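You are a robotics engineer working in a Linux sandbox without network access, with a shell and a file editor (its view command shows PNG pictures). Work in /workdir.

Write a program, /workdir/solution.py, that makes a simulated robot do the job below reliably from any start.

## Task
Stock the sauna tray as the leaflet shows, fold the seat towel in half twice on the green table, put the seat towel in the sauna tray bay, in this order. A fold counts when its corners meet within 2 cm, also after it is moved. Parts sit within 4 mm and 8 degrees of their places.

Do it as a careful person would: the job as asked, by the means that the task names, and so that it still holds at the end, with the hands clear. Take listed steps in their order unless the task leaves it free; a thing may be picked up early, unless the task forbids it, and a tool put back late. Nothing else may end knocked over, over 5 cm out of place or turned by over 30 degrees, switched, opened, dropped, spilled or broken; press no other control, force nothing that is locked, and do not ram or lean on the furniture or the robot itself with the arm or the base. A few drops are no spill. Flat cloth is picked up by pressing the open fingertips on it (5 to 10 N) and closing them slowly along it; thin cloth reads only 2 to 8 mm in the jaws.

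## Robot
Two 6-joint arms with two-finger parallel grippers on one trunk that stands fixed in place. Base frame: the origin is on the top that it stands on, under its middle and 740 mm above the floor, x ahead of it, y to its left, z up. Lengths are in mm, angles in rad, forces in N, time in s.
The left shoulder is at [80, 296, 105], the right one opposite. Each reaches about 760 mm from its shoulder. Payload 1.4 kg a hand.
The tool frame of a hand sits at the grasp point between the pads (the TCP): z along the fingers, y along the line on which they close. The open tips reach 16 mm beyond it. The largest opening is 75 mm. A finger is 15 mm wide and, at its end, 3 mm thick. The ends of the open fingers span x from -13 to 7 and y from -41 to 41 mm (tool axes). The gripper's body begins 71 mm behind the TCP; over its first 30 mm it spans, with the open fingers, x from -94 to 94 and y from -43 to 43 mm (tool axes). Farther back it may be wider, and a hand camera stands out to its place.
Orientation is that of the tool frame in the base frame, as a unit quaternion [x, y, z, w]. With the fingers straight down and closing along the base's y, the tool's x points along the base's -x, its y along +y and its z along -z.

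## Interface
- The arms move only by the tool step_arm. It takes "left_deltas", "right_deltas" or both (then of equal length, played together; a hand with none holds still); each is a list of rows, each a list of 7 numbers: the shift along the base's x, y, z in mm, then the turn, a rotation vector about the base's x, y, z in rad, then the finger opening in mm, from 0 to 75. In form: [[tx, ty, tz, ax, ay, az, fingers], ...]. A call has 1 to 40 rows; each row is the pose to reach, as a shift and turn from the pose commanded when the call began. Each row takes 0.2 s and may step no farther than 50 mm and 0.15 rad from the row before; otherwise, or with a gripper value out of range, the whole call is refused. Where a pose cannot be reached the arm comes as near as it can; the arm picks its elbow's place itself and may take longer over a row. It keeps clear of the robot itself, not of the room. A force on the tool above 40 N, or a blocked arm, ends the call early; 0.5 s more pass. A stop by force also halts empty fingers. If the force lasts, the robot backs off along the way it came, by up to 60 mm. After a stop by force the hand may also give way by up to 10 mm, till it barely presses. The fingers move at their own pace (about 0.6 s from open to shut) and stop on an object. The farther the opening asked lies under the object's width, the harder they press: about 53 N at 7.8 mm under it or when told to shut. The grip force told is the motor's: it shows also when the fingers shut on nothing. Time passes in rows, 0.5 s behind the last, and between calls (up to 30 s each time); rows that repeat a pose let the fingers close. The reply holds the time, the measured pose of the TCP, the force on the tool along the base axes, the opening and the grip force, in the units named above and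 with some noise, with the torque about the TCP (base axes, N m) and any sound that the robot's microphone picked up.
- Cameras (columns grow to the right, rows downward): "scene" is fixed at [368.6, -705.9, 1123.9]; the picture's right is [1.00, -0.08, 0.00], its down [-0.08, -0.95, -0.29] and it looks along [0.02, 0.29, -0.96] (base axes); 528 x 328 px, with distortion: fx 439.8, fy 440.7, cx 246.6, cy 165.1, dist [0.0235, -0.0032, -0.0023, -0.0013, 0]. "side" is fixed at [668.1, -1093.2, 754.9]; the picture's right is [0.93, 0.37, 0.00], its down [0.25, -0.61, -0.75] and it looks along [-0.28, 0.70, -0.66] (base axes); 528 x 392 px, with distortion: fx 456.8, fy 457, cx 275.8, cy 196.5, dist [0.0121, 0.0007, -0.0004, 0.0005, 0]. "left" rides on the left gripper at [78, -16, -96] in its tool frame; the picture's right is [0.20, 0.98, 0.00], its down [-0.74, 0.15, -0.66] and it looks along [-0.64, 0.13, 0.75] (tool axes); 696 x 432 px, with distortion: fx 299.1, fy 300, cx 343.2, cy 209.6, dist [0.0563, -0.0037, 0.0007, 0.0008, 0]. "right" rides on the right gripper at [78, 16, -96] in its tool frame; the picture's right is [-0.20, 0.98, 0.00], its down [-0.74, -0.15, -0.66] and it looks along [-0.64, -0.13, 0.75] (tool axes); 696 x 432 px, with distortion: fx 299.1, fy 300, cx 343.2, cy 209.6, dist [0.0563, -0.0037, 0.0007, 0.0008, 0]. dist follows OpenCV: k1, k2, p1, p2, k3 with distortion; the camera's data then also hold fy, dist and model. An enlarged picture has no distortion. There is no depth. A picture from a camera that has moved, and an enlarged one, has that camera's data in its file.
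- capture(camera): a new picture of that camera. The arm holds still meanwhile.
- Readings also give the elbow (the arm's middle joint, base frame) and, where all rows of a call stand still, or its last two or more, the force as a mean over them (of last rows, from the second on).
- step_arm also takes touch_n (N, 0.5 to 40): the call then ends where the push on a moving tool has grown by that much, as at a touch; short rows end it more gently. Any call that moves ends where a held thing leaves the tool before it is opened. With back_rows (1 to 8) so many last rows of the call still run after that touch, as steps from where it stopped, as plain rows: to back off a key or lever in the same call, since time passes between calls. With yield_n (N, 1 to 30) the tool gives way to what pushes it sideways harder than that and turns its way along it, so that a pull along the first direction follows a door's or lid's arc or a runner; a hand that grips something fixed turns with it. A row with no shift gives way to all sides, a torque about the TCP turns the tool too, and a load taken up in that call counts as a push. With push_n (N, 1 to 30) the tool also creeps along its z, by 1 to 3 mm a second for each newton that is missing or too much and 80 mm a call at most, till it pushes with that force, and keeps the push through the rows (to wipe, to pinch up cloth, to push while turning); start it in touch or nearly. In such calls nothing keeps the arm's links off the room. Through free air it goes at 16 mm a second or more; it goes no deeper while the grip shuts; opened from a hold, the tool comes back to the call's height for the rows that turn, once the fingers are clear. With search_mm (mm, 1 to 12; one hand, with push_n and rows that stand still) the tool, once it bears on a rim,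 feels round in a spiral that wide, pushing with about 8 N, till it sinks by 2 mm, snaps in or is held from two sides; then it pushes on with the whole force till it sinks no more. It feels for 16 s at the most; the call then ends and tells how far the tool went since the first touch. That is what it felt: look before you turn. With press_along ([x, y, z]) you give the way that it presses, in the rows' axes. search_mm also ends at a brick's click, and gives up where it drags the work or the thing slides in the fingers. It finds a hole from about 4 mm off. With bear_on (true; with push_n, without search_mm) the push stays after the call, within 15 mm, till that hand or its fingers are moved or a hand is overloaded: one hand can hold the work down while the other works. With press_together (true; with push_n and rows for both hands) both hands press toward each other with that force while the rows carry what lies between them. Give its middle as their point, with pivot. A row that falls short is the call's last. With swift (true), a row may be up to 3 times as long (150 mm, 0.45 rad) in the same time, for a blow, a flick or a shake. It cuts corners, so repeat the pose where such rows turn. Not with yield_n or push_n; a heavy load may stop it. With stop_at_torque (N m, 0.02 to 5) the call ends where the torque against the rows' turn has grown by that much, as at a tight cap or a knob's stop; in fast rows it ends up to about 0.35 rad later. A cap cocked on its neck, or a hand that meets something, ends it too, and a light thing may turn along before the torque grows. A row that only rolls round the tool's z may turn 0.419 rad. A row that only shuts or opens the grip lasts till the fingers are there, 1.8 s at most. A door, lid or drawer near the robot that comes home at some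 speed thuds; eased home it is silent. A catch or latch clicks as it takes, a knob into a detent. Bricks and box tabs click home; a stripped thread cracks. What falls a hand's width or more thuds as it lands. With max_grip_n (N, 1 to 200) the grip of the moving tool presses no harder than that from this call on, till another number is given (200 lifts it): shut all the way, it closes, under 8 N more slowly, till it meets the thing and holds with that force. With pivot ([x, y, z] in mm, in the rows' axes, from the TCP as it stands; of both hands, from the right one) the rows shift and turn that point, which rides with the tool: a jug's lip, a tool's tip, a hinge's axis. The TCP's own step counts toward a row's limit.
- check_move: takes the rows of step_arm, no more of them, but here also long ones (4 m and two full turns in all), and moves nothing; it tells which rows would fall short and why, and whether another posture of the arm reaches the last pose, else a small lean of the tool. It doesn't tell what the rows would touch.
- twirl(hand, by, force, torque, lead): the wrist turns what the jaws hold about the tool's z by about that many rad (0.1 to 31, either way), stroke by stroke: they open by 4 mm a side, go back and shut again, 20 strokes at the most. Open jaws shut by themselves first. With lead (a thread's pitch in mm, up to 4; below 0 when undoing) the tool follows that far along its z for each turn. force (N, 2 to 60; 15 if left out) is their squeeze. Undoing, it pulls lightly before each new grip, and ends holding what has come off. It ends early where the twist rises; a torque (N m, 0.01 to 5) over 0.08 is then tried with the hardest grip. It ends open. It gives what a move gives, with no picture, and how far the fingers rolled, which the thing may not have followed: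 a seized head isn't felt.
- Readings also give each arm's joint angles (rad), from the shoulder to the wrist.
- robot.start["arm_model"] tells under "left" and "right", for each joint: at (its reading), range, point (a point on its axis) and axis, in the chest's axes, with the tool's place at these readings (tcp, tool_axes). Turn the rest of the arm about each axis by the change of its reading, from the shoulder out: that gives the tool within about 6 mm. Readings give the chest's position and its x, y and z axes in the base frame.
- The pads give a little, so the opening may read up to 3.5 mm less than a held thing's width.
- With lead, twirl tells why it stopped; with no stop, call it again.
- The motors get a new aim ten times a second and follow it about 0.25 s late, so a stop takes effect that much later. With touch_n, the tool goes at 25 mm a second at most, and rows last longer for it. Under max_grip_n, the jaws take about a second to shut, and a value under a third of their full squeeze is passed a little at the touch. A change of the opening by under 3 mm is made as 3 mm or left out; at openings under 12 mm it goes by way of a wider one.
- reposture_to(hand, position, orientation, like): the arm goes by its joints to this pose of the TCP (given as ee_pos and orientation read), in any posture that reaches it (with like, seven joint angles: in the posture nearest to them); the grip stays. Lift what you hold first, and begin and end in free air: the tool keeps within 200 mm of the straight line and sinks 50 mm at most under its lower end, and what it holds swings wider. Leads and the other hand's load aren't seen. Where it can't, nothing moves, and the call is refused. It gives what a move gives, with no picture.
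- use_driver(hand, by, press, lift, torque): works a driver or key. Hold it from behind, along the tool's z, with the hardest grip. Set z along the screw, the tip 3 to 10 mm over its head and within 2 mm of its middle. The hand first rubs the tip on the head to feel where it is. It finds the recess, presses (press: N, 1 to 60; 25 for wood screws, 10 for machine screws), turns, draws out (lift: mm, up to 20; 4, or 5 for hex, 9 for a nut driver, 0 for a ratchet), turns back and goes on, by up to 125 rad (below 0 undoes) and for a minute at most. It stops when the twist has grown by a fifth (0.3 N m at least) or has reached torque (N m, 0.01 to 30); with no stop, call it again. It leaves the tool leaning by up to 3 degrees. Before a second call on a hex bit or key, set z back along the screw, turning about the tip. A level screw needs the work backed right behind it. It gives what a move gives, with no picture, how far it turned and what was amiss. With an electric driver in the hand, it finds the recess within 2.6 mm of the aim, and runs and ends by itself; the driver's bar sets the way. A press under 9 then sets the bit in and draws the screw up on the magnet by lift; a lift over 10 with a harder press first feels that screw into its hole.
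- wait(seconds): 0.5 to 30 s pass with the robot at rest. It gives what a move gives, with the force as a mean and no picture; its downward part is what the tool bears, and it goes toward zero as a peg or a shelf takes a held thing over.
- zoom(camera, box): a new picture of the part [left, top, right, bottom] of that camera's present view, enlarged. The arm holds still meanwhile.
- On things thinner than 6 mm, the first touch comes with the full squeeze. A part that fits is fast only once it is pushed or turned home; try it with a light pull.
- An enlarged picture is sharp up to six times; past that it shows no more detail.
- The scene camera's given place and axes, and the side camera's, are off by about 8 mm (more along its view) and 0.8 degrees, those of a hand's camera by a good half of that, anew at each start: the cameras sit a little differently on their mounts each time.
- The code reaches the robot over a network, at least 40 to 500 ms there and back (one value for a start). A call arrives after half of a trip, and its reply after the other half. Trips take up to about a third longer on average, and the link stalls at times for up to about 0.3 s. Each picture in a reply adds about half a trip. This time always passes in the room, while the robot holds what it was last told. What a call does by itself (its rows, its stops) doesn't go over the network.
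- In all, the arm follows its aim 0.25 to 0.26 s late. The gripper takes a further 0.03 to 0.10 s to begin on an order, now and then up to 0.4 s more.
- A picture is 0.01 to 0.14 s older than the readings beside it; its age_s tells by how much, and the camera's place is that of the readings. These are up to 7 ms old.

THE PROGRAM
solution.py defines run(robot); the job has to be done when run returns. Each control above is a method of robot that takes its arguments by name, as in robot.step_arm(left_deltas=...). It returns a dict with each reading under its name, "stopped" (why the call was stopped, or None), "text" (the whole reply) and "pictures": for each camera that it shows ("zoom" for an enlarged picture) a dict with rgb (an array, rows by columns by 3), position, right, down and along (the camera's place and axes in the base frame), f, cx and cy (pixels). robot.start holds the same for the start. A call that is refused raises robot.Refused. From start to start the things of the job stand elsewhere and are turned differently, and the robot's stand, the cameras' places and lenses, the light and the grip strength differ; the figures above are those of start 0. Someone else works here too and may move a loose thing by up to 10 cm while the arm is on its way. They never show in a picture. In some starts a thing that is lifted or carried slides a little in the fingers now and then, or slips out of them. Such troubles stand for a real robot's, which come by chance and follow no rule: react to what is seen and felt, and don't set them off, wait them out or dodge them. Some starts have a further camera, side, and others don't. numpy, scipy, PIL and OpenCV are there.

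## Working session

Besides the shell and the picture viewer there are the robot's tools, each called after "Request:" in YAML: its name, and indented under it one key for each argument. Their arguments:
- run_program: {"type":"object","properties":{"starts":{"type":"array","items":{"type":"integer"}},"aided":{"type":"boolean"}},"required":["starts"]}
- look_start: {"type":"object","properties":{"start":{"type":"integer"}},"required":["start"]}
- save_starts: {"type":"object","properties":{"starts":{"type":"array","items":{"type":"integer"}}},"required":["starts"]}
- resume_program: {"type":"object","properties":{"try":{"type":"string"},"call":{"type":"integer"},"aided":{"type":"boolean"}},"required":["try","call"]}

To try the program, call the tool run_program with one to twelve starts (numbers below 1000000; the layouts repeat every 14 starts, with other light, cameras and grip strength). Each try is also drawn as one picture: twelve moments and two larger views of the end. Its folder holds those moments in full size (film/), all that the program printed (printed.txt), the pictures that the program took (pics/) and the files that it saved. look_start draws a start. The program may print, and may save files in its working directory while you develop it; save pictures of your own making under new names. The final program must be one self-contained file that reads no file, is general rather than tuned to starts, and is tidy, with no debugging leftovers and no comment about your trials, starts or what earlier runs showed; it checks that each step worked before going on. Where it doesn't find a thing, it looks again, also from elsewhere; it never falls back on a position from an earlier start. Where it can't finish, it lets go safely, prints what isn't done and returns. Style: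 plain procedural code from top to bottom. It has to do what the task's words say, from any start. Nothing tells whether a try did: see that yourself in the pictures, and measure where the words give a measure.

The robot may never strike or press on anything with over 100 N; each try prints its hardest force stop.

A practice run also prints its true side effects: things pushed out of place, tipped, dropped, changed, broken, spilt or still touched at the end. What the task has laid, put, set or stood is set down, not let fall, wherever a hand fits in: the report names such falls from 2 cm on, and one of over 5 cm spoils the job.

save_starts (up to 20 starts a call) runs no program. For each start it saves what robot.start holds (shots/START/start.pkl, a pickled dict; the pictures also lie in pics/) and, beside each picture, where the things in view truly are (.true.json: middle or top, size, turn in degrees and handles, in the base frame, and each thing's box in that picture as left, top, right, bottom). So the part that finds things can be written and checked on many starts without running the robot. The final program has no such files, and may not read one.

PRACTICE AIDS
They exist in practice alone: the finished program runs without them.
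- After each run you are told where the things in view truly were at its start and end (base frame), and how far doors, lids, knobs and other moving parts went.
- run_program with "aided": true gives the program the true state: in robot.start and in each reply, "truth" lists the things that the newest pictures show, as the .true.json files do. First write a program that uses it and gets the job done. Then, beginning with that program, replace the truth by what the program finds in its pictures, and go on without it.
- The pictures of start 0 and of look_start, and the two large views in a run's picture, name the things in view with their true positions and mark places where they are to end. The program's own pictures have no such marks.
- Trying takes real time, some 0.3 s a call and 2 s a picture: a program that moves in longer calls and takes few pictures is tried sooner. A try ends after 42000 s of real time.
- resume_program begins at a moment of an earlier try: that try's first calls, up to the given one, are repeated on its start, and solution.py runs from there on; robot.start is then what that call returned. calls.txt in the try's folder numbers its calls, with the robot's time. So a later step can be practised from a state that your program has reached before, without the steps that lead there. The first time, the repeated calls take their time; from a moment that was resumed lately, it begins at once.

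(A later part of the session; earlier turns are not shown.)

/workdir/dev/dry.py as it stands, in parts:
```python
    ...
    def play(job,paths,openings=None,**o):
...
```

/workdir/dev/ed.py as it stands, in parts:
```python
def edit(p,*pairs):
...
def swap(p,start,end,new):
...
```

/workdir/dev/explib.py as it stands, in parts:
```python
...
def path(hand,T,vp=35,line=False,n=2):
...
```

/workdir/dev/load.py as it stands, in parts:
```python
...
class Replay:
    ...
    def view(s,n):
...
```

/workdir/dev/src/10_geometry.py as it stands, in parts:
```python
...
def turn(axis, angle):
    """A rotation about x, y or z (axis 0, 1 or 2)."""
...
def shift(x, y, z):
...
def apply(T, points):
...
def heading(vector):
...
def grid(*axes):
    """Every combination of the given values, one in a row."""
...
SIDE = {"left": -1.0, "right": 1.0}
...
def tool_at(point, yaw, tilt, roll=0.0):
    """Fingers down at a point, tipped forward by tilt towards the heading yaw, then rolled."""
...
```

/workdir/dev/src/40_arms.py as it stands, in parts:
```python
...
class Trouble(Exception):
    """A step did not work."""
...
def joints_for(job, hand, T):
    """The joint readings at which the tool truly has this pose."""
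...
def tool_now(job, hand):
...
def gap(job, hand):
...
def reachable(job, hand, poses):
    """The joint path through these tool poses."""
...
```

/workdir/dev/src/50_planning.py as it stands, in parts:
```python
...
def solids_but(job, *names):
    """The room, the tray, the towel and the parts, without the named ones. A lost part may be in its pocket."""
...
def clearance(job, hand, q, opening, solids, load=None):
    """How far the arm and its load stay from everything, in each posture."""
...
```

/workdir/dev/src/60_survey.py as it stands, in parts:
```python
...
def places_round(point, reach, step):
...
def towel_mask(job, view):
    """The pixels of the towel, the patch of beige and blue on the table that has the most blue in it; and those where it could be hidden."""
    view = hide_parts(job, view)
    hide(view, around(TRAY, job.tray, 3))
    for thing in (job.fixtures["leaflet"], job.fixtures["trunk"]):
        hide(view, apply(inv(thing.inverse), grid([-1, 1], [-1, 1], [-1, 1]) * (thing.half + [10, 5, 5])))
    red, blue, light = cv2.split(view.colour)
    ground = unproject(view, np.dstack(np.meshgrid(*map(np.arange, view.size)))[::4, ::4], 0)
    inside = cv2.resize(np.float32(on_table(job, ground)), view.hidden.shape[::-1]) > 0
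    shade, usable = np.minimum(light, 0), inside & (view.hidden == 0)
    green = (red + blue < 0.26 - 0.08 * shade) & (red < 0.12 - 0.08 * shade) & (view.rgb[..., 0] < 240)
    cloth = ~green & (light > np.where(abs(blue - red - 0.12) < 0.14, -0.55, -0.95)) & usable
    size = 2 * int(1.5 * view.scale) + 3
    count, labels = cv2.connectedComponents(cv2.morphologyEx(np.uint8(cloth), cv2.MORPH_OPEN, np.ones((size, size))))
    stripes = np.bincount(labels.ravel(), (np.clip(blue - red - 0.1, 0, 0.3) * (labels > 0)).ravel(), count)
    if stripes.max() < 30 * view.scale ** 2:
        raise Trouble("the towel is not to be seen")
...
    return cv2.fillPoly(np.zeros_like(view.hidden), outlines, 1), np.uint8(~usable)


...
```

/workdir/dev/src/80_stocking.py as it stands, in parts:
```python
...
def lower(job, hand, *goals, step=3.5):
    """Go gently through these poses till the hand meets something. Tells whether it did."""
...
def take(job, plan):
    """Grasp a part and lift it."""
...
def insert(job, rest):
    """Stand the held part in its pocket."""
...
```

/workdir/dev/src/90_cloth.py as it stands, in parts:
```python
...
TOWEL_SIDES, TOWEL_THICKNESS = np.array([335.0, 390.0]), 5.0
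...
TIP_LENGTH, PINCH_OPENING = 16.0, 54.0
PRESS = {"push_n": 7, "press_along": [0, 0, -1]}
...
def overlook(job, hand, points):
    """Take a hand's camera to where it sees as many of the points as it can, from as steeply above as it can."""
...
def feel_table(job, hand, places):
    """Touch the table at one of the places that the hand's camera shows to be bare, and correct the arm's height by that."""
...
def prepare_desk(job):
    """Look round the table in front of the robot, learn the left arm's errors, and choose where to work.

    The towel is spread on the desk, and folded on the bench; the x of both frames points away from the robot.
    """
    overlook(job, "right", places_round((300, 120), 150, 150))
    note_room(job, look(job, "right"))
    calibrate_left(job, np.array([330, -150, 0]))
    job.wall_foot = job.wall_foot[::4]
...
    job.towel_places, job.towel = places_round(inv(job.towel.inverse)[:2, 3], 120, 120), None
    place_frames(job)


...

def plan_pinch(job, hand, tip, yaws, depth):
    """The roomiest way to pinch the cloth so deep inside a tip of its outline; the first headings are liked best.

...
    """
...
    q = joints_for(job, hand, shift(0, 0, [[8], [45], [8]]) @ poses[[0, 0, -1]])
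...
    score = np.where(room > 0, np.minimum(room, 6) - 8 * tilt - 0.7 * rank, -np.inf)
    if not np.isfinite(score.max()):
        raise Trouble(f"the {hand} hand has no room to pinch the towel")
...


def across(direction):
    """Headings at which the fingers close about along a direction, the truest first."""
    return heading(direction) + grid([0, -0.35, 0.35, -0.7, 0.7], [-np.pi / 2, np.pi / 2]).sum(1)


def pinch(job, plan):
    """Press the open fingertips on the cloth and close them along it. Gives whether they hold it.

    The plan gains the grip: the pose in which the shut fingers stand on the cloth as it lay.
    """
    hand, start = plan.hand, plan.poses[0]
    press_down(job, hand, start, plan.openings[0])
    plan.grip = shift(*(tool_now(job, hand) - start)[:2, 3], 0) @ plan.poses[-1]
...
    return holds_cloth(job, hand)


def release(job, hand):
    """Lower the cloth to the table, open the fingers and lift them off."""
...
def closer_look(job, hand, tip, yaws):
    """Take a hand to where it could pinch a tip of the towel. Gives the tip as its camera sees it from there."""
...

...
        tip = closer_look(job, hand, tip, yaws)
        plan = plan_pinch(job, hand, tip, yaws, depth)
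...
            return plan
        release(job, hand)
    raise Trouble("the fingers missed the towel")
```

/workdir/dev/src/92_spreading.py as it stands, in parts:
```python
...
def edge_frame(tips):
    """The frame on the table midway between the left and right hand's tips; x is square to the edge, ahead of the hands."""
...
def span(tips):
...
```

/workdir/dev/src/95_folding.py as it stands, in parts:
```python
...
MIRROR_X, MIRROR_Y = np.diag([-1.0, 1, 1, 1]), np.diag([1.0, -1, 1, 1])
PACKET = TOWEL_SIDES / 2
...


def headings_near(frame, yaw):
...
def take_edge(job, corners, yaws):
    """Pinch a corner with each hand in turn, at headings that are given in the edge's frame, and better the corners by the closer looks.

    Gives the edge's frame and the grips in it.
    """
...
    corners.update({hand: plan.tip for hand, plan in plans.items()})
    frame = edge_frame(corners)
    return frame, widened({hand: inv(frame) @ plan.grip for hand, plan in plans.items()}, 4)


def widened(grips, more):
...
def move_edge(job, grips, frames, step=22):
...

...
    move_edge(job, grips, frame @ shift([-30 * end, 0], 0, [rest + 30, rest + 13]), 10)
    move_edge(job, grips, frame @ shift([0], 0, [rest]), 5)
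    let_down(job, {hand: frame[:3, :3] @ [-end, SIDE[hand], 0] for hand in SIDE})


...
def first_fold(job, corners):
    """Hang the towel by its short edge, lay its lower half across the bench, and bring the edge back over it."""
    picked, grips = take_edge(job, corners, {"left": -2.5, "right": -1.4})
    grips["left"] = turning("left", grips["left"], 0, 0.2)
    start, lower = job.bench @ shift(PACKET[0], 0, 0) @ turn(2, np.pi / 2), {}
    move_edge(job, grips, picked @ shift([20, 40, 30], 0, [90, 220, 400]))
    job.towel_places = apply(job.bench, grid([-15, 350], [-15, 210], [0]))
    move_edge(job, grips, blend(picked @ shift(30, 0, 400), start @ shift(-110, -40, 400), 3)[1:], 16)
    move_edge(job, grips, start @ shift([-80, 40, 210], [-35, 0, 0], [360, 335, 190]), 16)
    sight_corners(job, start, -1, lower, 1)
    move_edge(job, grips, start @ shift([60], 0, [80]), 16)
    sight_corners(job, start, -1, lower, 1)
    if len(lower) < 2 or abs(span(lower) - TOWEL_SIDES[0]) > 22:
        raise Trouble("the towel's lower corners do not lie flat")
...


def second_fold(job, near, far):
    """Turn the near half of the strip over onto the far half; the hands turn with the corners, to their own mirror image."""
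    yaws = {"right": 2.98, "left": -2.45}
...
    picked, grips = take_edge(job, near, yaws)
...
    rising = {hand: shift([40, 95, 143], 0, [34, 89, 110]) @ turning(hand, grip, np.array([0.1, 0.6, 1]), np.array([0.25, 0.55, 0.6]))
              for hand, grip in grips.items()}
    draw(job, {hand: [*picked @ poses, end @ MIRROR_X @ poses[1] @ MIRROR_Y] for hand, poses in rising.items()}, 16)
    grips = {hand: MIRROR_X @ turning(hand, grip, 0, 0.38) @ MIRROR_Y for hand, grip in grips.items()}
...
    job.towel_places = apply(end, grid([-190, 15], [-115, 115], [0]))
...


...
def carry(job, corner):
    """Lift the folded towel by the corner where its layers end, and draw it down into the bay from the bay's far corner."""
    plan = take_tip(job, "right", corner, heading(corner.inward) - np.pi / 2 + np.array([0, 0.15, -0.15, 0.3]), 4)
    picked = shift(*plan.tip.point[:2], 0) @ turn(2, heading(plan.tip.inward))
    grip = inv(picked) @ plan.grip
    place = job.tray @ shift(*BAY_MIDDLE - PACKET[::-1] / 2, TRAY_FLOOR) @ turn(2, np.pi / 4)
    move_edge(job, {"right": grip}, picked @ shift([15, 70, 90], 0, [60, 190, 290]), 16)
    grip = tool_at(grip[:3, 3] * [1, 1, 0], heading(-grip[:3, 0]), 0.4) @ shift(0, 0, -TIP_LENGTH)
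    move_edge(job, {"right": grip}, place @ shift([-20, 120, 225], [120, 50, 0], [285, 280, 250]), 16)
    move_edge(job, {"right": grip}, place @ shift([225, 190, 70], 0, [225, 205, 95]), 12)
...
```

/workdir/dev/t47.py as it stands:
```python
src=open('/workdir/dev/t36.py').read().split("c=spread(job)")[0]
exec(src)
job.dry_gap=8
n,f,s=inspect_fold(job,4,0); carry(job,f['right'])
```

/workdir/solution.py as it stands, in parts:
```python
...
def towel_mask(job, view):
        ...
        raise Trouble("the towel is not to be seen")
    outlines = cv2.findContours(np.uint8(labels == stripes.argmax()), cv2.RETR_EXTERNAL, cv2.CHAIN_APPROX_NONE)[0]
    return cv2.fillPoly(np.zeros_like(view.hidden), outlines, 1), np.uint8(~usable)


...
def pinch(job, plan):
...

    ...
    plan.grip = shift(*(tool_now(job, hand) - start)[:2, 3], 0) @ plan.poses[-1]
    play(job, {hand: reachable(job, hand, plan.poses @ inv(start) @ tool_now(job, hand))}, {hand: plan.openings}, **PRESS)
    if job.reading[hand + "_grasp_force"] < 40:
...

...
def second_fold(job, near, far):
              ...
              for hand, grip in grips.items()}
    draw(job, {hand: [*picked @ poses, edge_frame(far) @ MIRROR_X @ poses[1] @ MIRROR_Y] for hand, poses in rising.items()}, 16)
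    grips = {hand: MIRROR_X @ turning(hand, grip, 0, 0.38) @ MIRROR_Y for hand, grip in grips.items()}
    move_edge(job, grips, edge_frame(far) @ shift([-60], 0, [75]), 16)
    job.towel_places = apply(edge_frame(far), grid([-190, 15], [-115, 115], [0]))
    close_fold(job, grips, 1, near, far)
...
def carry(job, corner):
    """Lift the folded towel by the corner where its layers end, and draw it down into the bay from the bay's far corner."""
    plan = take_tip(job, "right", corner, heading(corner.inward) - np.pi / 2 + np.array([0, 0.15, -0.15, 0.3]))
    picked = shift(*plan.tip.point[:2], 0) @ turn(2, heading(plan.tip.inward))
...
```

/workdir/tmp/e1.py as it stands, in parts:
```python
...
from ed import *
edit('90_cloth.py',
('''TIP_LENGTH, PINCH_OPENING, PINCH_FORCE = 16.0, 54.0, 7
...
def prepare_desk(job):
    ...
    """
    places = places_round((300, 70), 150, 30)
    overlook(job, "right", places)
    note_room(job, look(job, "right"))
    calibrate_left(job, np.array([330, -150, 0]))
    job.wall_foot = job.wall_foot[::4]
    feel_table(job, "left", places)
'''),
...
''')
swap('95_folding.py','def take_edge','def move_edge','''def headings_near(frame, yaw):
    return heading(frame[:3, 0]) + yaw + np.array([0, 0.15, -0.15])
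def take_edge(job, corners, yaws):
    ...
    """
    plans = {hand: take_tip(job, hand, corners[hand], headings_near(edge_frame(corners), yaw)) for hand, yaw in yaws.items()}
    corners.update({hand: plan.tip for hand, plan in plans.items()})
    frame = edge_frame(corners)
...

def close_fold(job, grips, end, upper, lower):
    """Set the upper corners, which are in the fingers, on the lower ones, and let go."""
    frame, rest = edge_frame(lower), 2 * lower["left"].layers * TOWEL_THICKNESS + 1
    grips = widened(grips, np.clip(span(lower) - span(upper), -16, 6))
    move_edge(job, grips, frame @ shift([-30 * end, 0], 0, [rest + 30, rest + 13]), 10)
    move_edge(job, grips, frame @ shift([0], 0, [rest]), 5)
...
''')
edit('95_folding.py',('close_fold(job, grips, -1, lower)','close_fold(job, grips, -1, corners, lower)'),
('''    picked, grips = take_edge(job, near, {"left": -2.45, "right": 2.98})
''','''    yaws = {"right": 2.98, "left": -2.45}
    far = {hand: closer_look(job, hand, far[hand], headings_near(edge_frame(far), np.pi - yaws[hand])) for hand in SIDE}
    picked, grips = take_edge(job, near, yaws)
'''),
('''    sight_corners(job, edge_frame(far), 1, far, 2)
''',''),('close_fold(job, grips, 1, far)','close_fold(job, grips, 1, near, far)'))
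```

View /workdir/tmp/m.png

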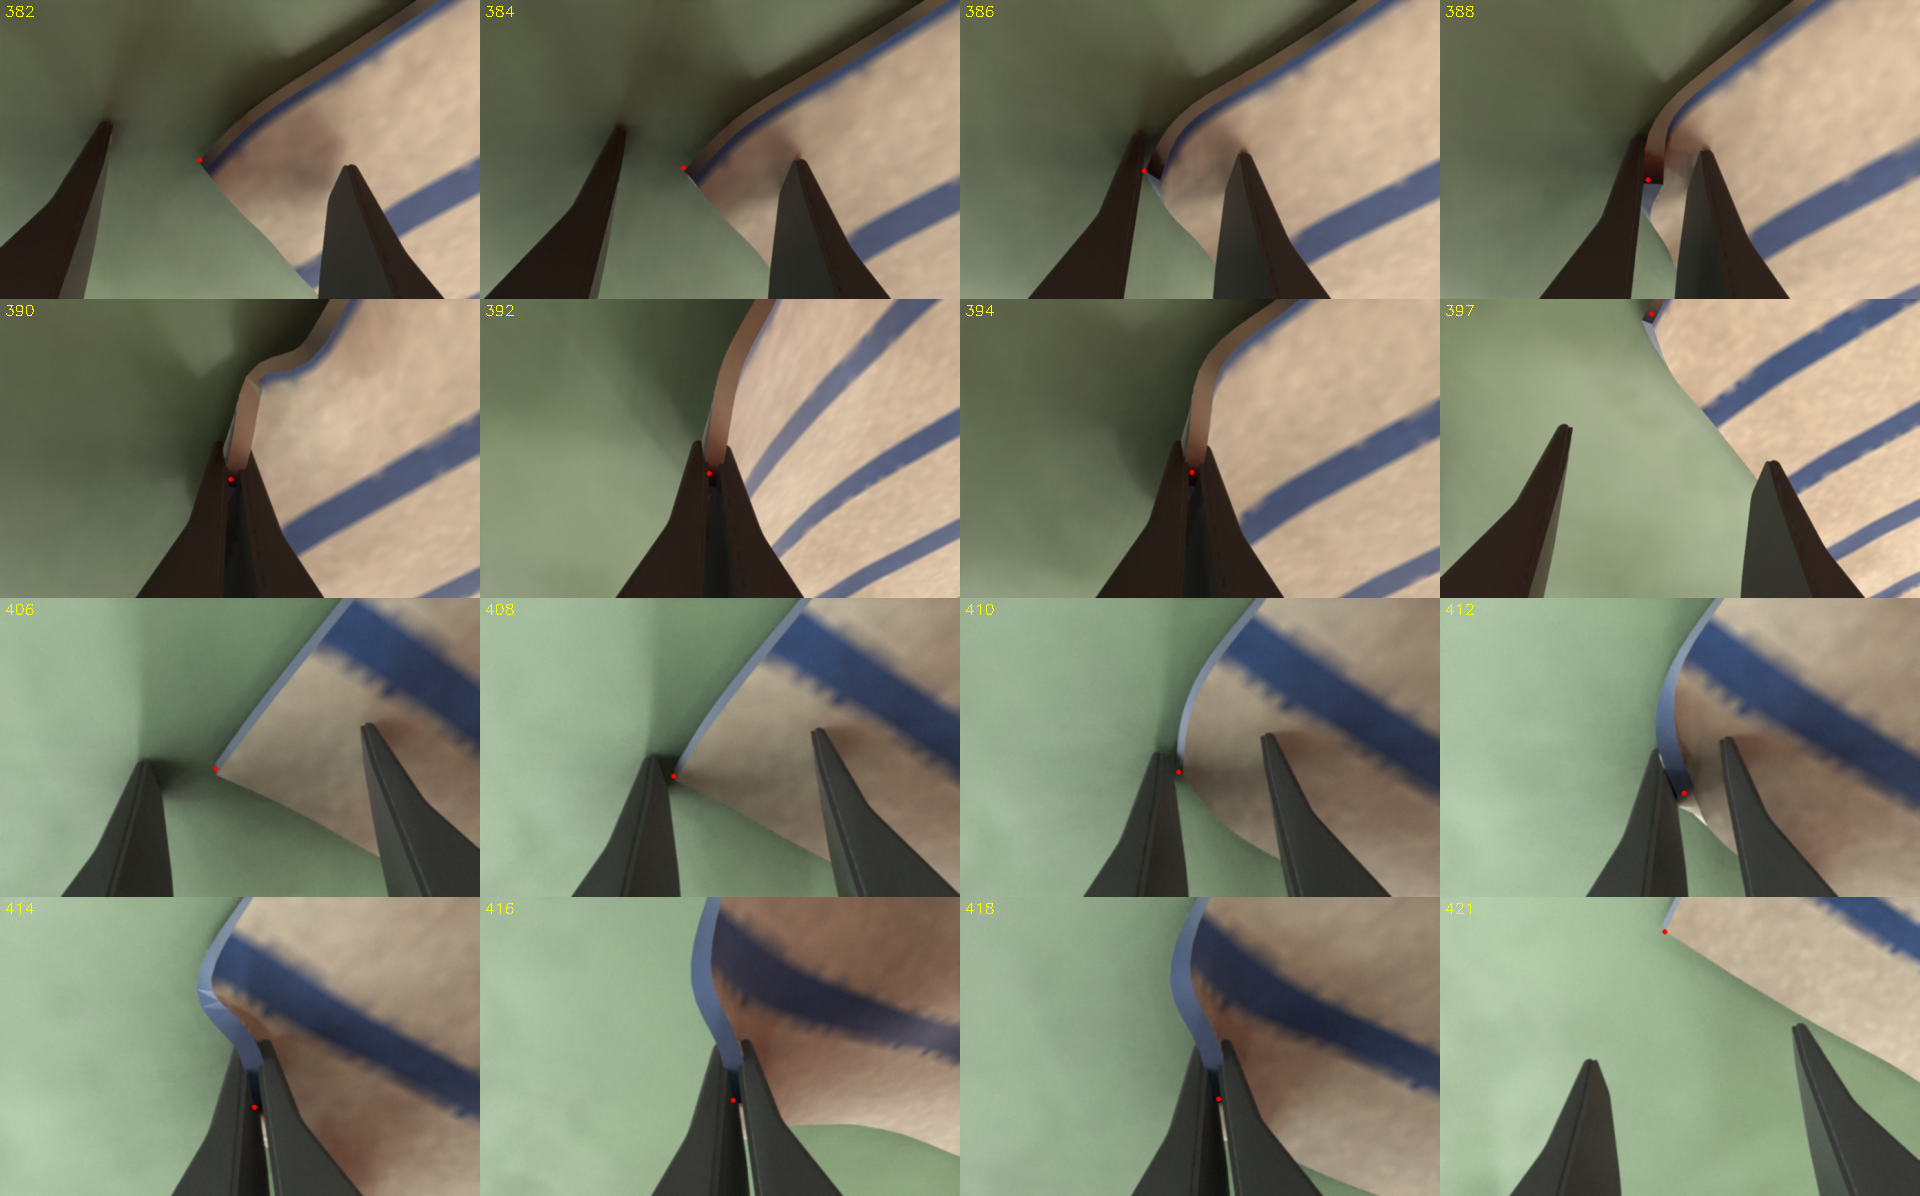

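```bash
cd /workdir
cat > tmp/e2.py <<'EOF'
import sys; sys.path.insert(0,'/workdir/dev')
from ed import *
swap('90_cloth.py','def plan_pinch','def across','''def plan_pinch(job, hand, tip, yaws, depth):
    """The roomiest way to pinch the cloth so deep inside a tip of its outline; the first headings are liked best.

    The inner fingertip pins the cloth. The outer one runs along the table and sweeps the edge up against it.
    """
    openings, pressed = np.r_[np.linspace(min(depth + 20, 75), 13 + tip.layers, 9), 2 * tip.layers][:, None], 2.4 * tip.layers
    sway = np.minimum(pressed / openings, 0.08 * tip.layers)
    rank, tilt = grid(np.arange(len(yaws)), np.arange(0, 0.81, 0.1)).T
    pins = tool_at((tip.point + depth * tip.inward) * [1, 1, 0], np.take(yaws, rank.astype(int)), tilt)
    side = np.sign(pins[:, :3, 1] @ tip.inward)
    poses = shift(0, 0, pressed + 7 * np.sin(tilt)) @ pins @ turn(0, -side * sway) @ shift(0, -side * openings / 2, -TIP_LENGTH)
    q = joints_for(job, hand, shift(0, 0, [[8], [45], [8]]) @ poses[[0, 0, -1]])
    room = clearance(job, hand, q, openings[0, 0], solids_but(job, "towel")).min(0)
    score = np.where(room > 0, np.minimum(room, 6) - 8 * tilt - 0.7 * rank, -np.inf)
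    if not np.isfinite(score.max()):
        raise Trouble(f"the {hand} hand has no room to pinch the towel")
    return SimpleNamespace(hand=hand, tip=tip, poses=poses[:, score.argmax()], openings=openings[:, 0], score=score.max())


''')
swap('90_cloth.py','    play(job, {hand: reachable(job, hand, plan.poses @ inv(start)','    return holds_cloth','''    play(job, {hand: reachable(job, hand, plan.poses[:-1] @ inv(start) @ tool_now(job, hand))}, {hand: plan.openings[:-1]}, **PRESS)
    play(job, {hand: reachable(job, hand, plan.poses[[-1] * 3] @ inv(plan.poses[-2]) @ tool_now(job, hand))}, {hand: 0}, max_grip_n=200)
''')
swap('90_cloth.py','def take_tip',None,'''def take_tip(job, hand, tip, yaws, sheets=1):
    """Pinch the towel by a tip of its outline, till so many sheets are felt in the fingers. Gives the plan that worked."""
    for depth in np.array([26, 33, 40]) + 5 * tip.layers:
        tip = closer_look(job, hand, tip, yaws)
        plan = plan_pinch(job, hand, tip, yaws, depth)
        if pinch(job, plan) and gap(job, hand) > 1.9 * sheets - 0.8:
            return plan
        release(job, hand)
    raise Trouble("the fingers missed the towel")
''')
edit('90_cloth.py',('''    places = places_round((300, 70), 150, 30)
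    overlook(job, "right", places)
''','''    overlook(job, "right", places_round((300, 120), 150, 150))
'''),('feel_table(job, "left", places)','feel_table(job, "left", places_round((200, 70), 120, 20))'))
edit('60_survey.py',('''    outlines = cv2.findContours(np.uint8(labels == stripes.argmax()), cv2.RETR_EXTERNAL, cv2.CHAIN_APPROX_NONE)[0]
''','''    disc = cv2.getStructuringElement(cv2.MORPH_ELLIPSE, (2 * int(13 * view.scale) + 1,) * 2)
    patch = cv2.morphologyEx(np.uint8(labels == stripes.argmax()), cv2.MORPH_CLOSE, disc)
    outlines = cv2.findContours(patch, cv2.RETR_EXTERNAL, cv2.CHAIN_APPROX_NONE)[0]
'''))
edit('95_folding.py',
('''    plans = {hand: take_tip(job, hand, corners[hand], headings_near(edge_frame(corners), yaw)) for hand, yaw in yaws.items()}
''','''    sheets = {"left": 1, "right": corners["right"].layers}
    plans = {hand: take_tip(job, hand, corners[hand], headings_near(edge_frame(corners), yaw), sheets[hand]) for hand, yaw in yaws.items()}
'''),
('''def close_fold(job, grips, end, upper, lower):
    """Set the upper corners, which are in the fingers, on the lower ones, and let go."""
    frame, rest = edge_frame(lower), 2 * lower["left"].layers * TOWEL_THICKNESS + 1
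    grips = widened(grips, np.clip(span(lower) - span(upper), -16, 6))
''','''def close_fold(job, grips, frame, end, rest):
    """Bring the edge in the fingers to the frame, which lies at the towel's near end (-1) or far end (1), and let go at a height."""
'''),
('''    close_fold(job, grips, -1, corners, lower)''','''    grips = widened(grips, np.clip(span(lower) - span(corners), -16, 6))
    close_fold(job, grips, edge_frame(lower) @ shift(-CURL, 0, 0), -1, 3 * TOWEL_THICKNESS)'''),
('PACKET = TOWEL_SIDES / 2\n','PACKET = TOWEL_SIDES / 2\nCURL = 4.0  # A corner that was pinched stays bent, and reaches that much less far.\n'),
('''    far = {hand: closer_look(job, hand, far[hand], headings_near(edge_frame(far), np.pi - yaws[hand])) for hand in SIDE}
    picked, grips = take_edge(job, near, yaws)
''','''    corner = closer_look(job, "right", far["right"], headings_near(edge_frame(far), np.pi - yaws["right"]))
    picked, grips = take_edge(job, near, yaws)
    end = shift(*corner.point[:2], 0) @ turn(2, heading(corner.point - near["right"].point)) @ shift(0, span(near) / 2, 0)
'''),
('edge_frame(far) @ MIRROR_X @ poses[1]','end @ MIRROR_X @ poses[1]'),
('move_edge(job, grips, edge_frame(far) @ shift([-60], 0, [75]), 16)','move_edge(job, grips, end @ shift([-60], 0, [75]), 16)'),
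('apply(edge_frame(far), grid([-190, 15]','apply(end, grid([-190, 15]'),
('close_fold(job, grips, 1, near, far)','close_fold(job, grips, end, 1, 4.5 * TOWEL_THICKNESS)'),
('np.array([0, 0.15, -0.15, 0.3]))','np.array([0, 0.15, -0.15, 0.3]), 4)'),
)
EOF
python tmp/e2.py; sed -i 's/places_round((300,70),150,30)/places_round((200,70),120,20)/; s/solid(shift(330,-100,0),(300,380,30),20)/solid(shift(330,-100,0)@turn(2,0.3),(260,340,20),20)/' dev/x3.py; python dev/t36.py | tail -14; python dev/t47.py; sh dev/build.sh dev/xlib.py dev/x3.py
```

```text
   l[16] lean[12][130. -78. 108.]h-79 r[69] lean[4][ 413. -224.  108.]h-15 pair [77]
second
[[335. 335.]
 [195. 195.]]
plan right [ 411. -224.   18.] h-16 tilt 0.00 score 6.0
plan right [142. -97.  18.] h146 tilt 0.00 score 6.0
plan right [144. -97.  18.] h146 tilt 0.00 score 6.0
plan left [215.  87.  19.] h-166 tilt 0.10 score 5.2
plan left [216.  86.  19.] h-166 tilt 0.10 score 5.2
   r[22 89 69 67] lean[16 32 35 32][ 324. -164.  107.]h27 l[71 71 78 79] lean[16 32 35 32][399. -13. 108.]h-90 pair [43 60 87 89]
   r[79] lean[23][ 356. -173.   94.]h-20 l[82] lean[23][427. -29.  95.]h-62 pair [87]
   r[149 121] lean[23 23][ 410. -199.   55.]h-20 l[78 36] lean[23 26][481. -55.  55.]h-63 pair [89 89]
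   r[112] lean[23][ 410. -199.   42.]h-20 l[37] lean[26][481. -55.  42.]h-63 pair [91]
   l[42] lean[33][500. -47. 118.]h-65 r[110] lean[23][ 405. -218.  118.]h-20 pair [125]
0.10063648223876953 [ 687.64 -341.22] [(array([ 160., -120.]), np.float64(0.2)), (array([127., -85.]), np.float64(-0.44000000000000006))]
plan right [ 429. -224.   21.] h20 tilt 0.00 score 6.0
plan right [ 426. -218.   21.] h20 tilt 0.00 score 6.0
   r[57 35 35] lean[18 25 41][ 387. -108.  314.]h18 pair [402 364 345]
   r[34 35 37] lean[38 48 61][ 676. -447.  270.]h-115 pair [333 430 447]
   r[33 57 37] lean[58 50 24][ 521. -446.  115.]h-92 pair [460 460 461]
   r[33] lean[22][ 451. -446.   40.]h-90 pair [464]
   r[29] lean[22][ 431. -446.  113.]h-90 pair [461]
```

Request:
resume_program:
  try: "045_start2"
  call: 413
  aided: true

```text
start 2: the program ran to its end; ended at 1045 s after 137 calls; force stops 0; side effects: none; picture: runs/049_start2/film.png
truly, at the start (base frame, mm): tar shampoo bottle middle [453.0, -198.0, 57.0], turned -25.0 degrees; lotion bottle middle [154.0, -330.0, 52.0], turned 131.0 degrees; birch scent bottle middle [250.0, -316.0, 49.0], turned -47.0 degrees; sauna honey bottle middle [179.0, -428.0, 40.0], turned -138.0 degrees; tar soap bar middle [300.0, -375.0, 35.0], turned 103.0 degrees; sauna sand timer middle [482.0, -267.0, 9.0], turned -44.0 degrees; nail brush middle [354.0, -253.0, 43.0], turned -136.0 degrees; pumice stone middle [242.0, -461.0, 38.0], turned 78.0 degrees; seat towel middle [217.0, -139.0, 21.0], its own corners [[182.0, -137.0, 3.0], [99.0, -172.0, 3.0], [236.0, -263.0, 3.0], [270.0, 8.0, 3.0]], 29% lying open; green table top [375.0, -191.0, 0.0], turned -45.0 degrees; sauna tray bay top [541.0, -463.0, 5.0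], turned -45.0 degrees; sauna tray middle [502.0, -502.0, 15.0], turned -45.0 degrees
truly, at the end (base frame, mm): tar shampoo bottle middle [466.0, -675.0, 63.0], turned -69.0 degrees; lotion bottle middle [330.0, -537.0, 58.0], turned 11.0 degrees; birch scent bottle middle [420.0, -629.0, 55.0], turned 147.0 degrees; sauna honey bottle middle [378.0, -584.0, 46.0], turned 117.0 degrees; tar soap bar middle [504.0, -628.0, 41.0], turned 135.0 degrees; sauna sand timer middle [458.0, -583.0, 71.0], turned -45.0 degrees; nail brush middle [418.0, -540.0, 49.0], turned -45.0 degrees; pumice stone middle [372.0, -497.0, 44.0], turned 134.0 degrees; seat towel middle [560.0, -442.0, 26.0], its own corners [[643.0, -440.0, 27.0], [416.0, -442.0, 9.0], [412.0, -446.0, 14.0], [421.0, -460.0, 28.0]], 27% lying open; green table top [375.0, -191.0, 0.0], turned -45.0 degrees; sauna tray bay top [541.0, -463.0, 5.0], turned -45.0 degrees
433 t879 STACK fold1 -168 -8 3 | 167 10 3 | 164 9 9 | -163 -11 19 max 336
469 t965 STACK fold2 45 -26 3 | 41 -27 8 | 48 -29 13 | -134 82 31 max 213
507 t1045 STACK bay -54 -20 9 | -56 -25 14 | 151 79 27 | -42 -34 28 max 231
507 t1045 END cpu 6 8
```

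```bash
cd /workdir && grep -v "  step" runs/049_start2/log.txt | cut -c1-190; grep -E "^(44[0-9]|45[0-9]|46[0-4]) " runs/049_start2/log.txt | grep step | cut -c1-130; python dev/looks.py 049_start2 4 480 420 507
```

```text
374 t742 PLACE_FRAMES
382 t759 LEFT 4.4 -5.8 -2.3 200.8 91.2 86.2
382 t759 SPREAD
386 t770  outline left 801 TRUE 429 94 20 | 422 -223 42 | 271 -297 3 | 161 20 7 open 0.68
390 t781  outline right 647 TRUE 429 94 20 | 422 -223 42 | 271 -297 3 | 161 20 7 open 0.68
392 t790  corner 152 24 square 88 runs [220 220] true#3 err -9.3 3.8 -2.0
392 t790  corner 264 -294 square 92 runs [220 220] true#2 err -7.0 2.9 2.0
392 t790 FIRST_FOLD
392 t790 TAKE_TIP left
394 t794  outline left 473 TRUE 429 94 20 | 422 -223 42 | 271 -297 3 | 161 20 7 open 0.68
394 t794  corner 158 17 square 91 runs [60 50] true#3 err -2.9 -2.6 -2.0
394 t794 PINCH
399 t804 PINCHED left 4.1 0.3 4.1 0.7 yaw -124 lean 5
399 t804 TAKE_TIP right
402 t810  outline right 288 TRUE 429 94 20 | 421 -223 42 | 267 -294 3 | 187 14 18 open 0.67
402 t810  corner 266 -295 square 88 runs [66 48] true#2 err -1.2 -1.5 2.0
402 t810 PINCH
408 t821 PINCHED right 2.4 -6.0 2.5 -2.9 yaw -61 lean 5
415 t840  outline left 490 TRUE 129 -114 3 | 440 -241 6 | 524 -11 213 | 239 124 208 open 0.67
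415 t840  corner 121 -126 square 82 runs [198 204] true#0 err -8.0 -12.2 2.0
415 t840  corner 312 -195 BLUNT 66 runs [220  12] true#1 err -127.7 45.8 -1.0
416 t840  outline right 359 TRUE 129 -114 3 | 440 -241 6 | 524 -11 213 | 239 124 208 open 0.67
416 t840  corner 483 -122 BLUNT 63 runs [12 66] true#1 err 43.4 119.3 -1.0
416 t840  corner 709 -45 BLUNT 52 runs [220  12] true#2 err 185.3 -34.4 -208.0
418 t844  outline left 719 TRUE 129 -114 3 | 440 -241 6 | 459 -146 101 | 176 -9 96 open 0.57
418 t844  corner 126 -124 square 90 runs [172  86] true#0 err -3.4 -10.0 2.0
418 t844  corner 478 -242 BLUNT 164 runs [56 12] true#1 err 37.7 -0.6 -1.0
419 t844  outline right 323 TRUE 129 -114 3 | 440 -241 6 | 459 -146 101 | 176 -9 96 open 0.57
419 t844  corner 349 -207 BLUNT 83 runs [ 12 106] true#1 err -91.4 34.1 -1.0
419 t844  corner 438 -240 square 92 runs [ 96 100] true#1 err -1.7 0.7 -1.0
422 t850 GRIP left [0 3] 9 -19 27 | 4 3 3 tcp 146.0 -112.4 33.3 TRUE 129 -114 4 | 440 -240 6 | 439 -221 33 | 148 -108 30 open 0.52
423 t850 GRIP right [1 2] -17 -21 27 | -13 -1 1 tcp 426.3 -218.0 34.4 TRUE 129 -114 4 | 440 -240 6 | 439 -221 33 | 148 -108 30 open 0.52
423 t850 LET_DOWN
425 t854 INSPECT_FOLD
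428 t861  outline right 619 TRUE 129 -114 3 | 440 -241 3 | 437 -241 9 | 132 -119 19 open 0.52
432 t874  outline left 518 TRUE 129 -114 3 | 440 -241 3 | 437 -241 9 | 132 -119 19 open 0.52
433 t879  corner 193 59 square 97 runs [220 220] true#0 err 64.5 173.2 7.0
433 t879  corner 120 -121 square 82 runs [220 220] true#0 err -8.6 -7.1 7.0
433 t879  corner 500 -53 square 83 runs [220 220] true#1 err 60.1 188.1 7.0
433 t879  corner 420 -226 square 91 runs [220 220] true#2 err -16.8 14.6 1.0
433 t879 SIDES 326.5 317.8 194.5 191.1
433 t879 STACK fold1 -168 -8 3 | 167 10 3 | 164 9 9 | -163 -11 19 max 336
433 t879 FOLD1DONE
433 t879 SECOND_FOLD
436 t887  outline right 315 TRUE 129 -114 3 | 440 -241 3 | 437 -241 9 | 132 -119 19 open 0.52
436 t887  corner 437 -241 square 92 runs [108  56] true#2 err -0.5 0.5 1.0
436 t887 TAKE_TIP right
439 t895  outline right 333 TRUE 129 -114 3 | 440 -241 3 | 437 -241 9 | 132 -119 19 open 0.52
439 t895  corner 125 -119 square 87 runs [58 62] true#0 err -4.5 -5.4 7.0
439 t895 PINCH
445 t906 PINCHED right 3.5 6.2 -0.6 2.1 yaw -211 lean 9
445 t906 TAKE_TIP left
448 t912  outline left 384 TRUE 149 -99 11 | 439 -241 3 | 435 -241 9 | 152 -105 32 open 0.5
448 t912  corner 188 52 square 88 runs [74 56] true#0 err 38.6 151.1 -1.0
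448 t912 PINCH
454 t923 PINCHED left 4.3 2.0 -1.8 -0.7 yaw -161 lean 15
461 t945 GRIP left []  tcp 472.2 -74.2 41.6 TRUE 323 -67 31 | 439 -241 3 | 435 -241 9 | 420 -213 58 open 0.27
462 t945 GRIP right [1 2 3] -14 -32 42 | -13 -31 35 | -11 2 -13 tcp 414.8 -210.9 41.3 TRUE 323 -67 31 | 439 -241 3 | 435 -241 9 | 420 -213 58 open 0.27
462 t945 LET_DOWN
464 t949 INSPECT_FOLD
467 t957  outline right 366 TRUE 323 -67 31 | 439 -241 3 | 435 -241 8 | 440 -245 13 open 0.28
469 t965  corner 353 0 square 97 runs [176 220] true#0 err 29.8 67.1 -11.0
469 t965  corner 267 -168 square 90 runs [216 196] true#0 err -56.3 -101.1 -11.0
469 t965  corner 506 -59 square 79 runs [114 200] true#0 err 182.8 7.7 -11.0
469 t965  corner 430 -244 square 89 runs [212 202] true#3 err -9.5 1.2 7.0
469 t965 SIDES 164.1 180.4 189.0 199.3
469 t965 STACK fold2 45 -26 3 | 41 -27 8 | 48 -29 13 | -134 82 31 max 213
470 t965 PEEK  TRUE 323 -67 31 | 439 -241 3 | 435 -241 8 | 440 -245 13 open 0.28
470 t965 FOLD2DONE
470 t965 CARRY
470 t965 TAKE_TIP right
473 t973  outline right 374 TRUE 323 -67 31 | 439 -241 3 | 435 -241 8 | 440 -245 13 open 0.28
473 t973  corner 437 -241 square 95 runs [76 70] true#3 err -2.7 4.4 7.0
473 t973 PINCH
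479 t984 PINCHED right 6.2 -2.5 0.3 -4.8 yaw 19 lean 18
479 t984 RELEASE right
483 t989  outline right 362 TRUE 325 -72 31 | 438 -243 3 | 434 -245 8 | 435 -239 15 open 0.27
483 t989  corner 433 -243 square 97 runs [62 80] true#3 err -2.3 -3.6 5.0
483 t989 PINCH
488 t999 PINCHED right 7.8 -2.6 -0.5 -5.3 yaw 19 lean 18
490 t1004 PEEK  TRUE 405 -81 17 | 396 -116 301 | 392 -120 305 | 391 -123 313 open 0.11
495 t1020 PEEK  TRUE 687 -489 32 | 687 -455 269 | 683 -449 272 | 673 -448 279 open 0.13
498 t1028 PEEK  TRUE 687 -485 33 | 529 -452 107 | 529 -447 113 | 528 -448 125 open 0.22
501 t1034 PEEK  TRUE 643 -441 27 | 456 -452 32 | 457 -446 38 | 457 -448 51 open 0.26
502 t1034 GRIP right [1 2 3] -4 -2 11 | -0 -1 3 | -7 -1 -8 tcp 458.2 -444.6 40.3 TRUE 643 -441 27 | 456 -452 32 | 457 -446 38 | 457 -448 51 open 0.26
502 t1034 LET_DOWN
507 t1045 PEEK  TRUE 643 -440 27 | 416 -442 9 | 412 -446 14 | 421 -460 28 open 0.27
507 t1045 STACK bay -54 -20 9 | -56 -25 14 | 151 79 27 | -42 -34 28 max 231
507 t1045 END
507 t1045 END cpu 6 8
440 t897   step r 4 d 7.5 -1.3 -29.9 at 143 -124 38 F 0 1 1 gap 55.9 0.1  
441 t898   step r 1 d -0.6 0.1 -2.2 at 142 -124 35 F -1 -0 0 gap 55.9 0.1  
442 t900   step r 8 d 0.0 0.0 0.0 at 142 -124 22 F -1 1 11 gap 55.9 0.1 {'push_n': 7} 
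443 t902   step r 4 d 0.0 0.0 0.0 at 142 -124 22 F -2 -0 8 gap 55.9 0.0 {'push_n': 7} 
444 t904   step r 9 d 10.1 16.4 1.4 at 156 -108 24 F -1 0 4 gap 14.9 2.9 {'push_n': 7} stopped in row 9 (right hand): the held thi
445 t906   step r 3 d 2.9 4.6 0.9 at 161 -103 26 F -0 1 5 gap 3.5 56.4 {'max_grip_n': 200} 
446 t911   step l 20 d 34.0 -149.6 -207.8 at 205 52 76 F -1 1 0 gap 75.1 0.0  
447 t912   step l 1 d -12.3 -12.9 -1.9 at 192 39 74 F 0 -0 0 gap 75.1 0.1  
449 t914   step l 4 d -2.2 -7.8 -30.6 at 190 32 47 F -0 -0 1 gap 55.9 0.2  
450 t915   step l 1 d -0.2 -0.3 -2.9 at 189 32 42 F 1 1 -0 gap 55.9 0.1  
451 t917   step l 8 d 0.0 0.0 0.0 at 188 31 29 F -2 2 4 gap 55.9 0.0 {'push_n': 7} 
452 t919   step l 4 d 0.0 0.0 0.0 at 189 31 29 F -1 1 6 gap 55.9 0.0 {'push_n': 7} 
453 t921   step l 9 d 6.3 -18.0 2.8 at 196 12 31 F -1 2 7 gap 13.8 0.5 {'push_n': 7} 
454 t923   step l 3 d 1.9 -5.1 1.0 at 199 6 33 F -0 1 7 gap 4.3 56.0 {'max_grip_n': 200} 
455 t928   step l 20 d 93.3 -17.3 90.5 at 290 -13 122 F -0 0 -1 gap 4.3 56.1  
455 t928   step r 20 d 84.9 -43.3 85.2 at 243 -144 110 F -0 1 -1 gap 3.2 55.9  
456 t932   step l 20 d 78.9 -24.2 8.9 at 372 -37 132 F -2 0 -1 gap 4.1 56.2  
456 t932   step r 20 d 71.5 -32.9 7.7 at 316 -179 118 F -1 0 -1 gap 2.4 55.6  
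457 t934   step l 4 d 13.0 -6.6 -8.7 at 385 -43 122 F -3 1 -1 gap 4.1 56.9  
457 t934   step r 4 d 12.4 -4.4 -7.5 at 327 -182 110 F -1 1 -2 gap 2.4 55.8  
458 t938   step l 17 d 29.4 -14.8 -12.3 at 411 -59 109 F -2 0 -1 gap 4.1 55.6  
458 t938   step r 17 d 32.9 -8.1 -11.4 at 361 -188 99 F -1 1 -1 gap 2.4 56.5  
459 t942   step l 14 d 60.8 -18.4 -36.1 at 470 -80 75 F -4 0 -2 gap 4.1 55.9  
459 t942   step r 14 d 54.4 -24.8 -39.5 at 416 -212 60 F -1 1 -0 gap 2.4 56.0  
460 t945   step l 13 d 1.7 1.9 -15.3 at 473 -79 59 F -3 0 -0 gap 4.1 56.2  
460 t945   step r 13 d 0.4 -1.2 -14.0 at 416 -211 45 F 1 2 0 gap 2.4 56.6  
463 t947   step l 4 d 17.3 10.6 6.7 at 490 -62 64 F -2 1 0 gap 44.3 0.3  
463 t947   step r 4 d -3.5 -19.6 6.3 at 412 -239 50 F 0 0 -0 gap 44.6 0.1  
464 t949   step l 6 d -2.4 -5.0 73.9 at 488 -65 136 F 2 -2 1 gap 44.3 0.0  
464 t949   step r 6 d -0.1 7.6 71.8 at 412 -230 120 F -1 0 -1 gap 44.6 0.1  
```

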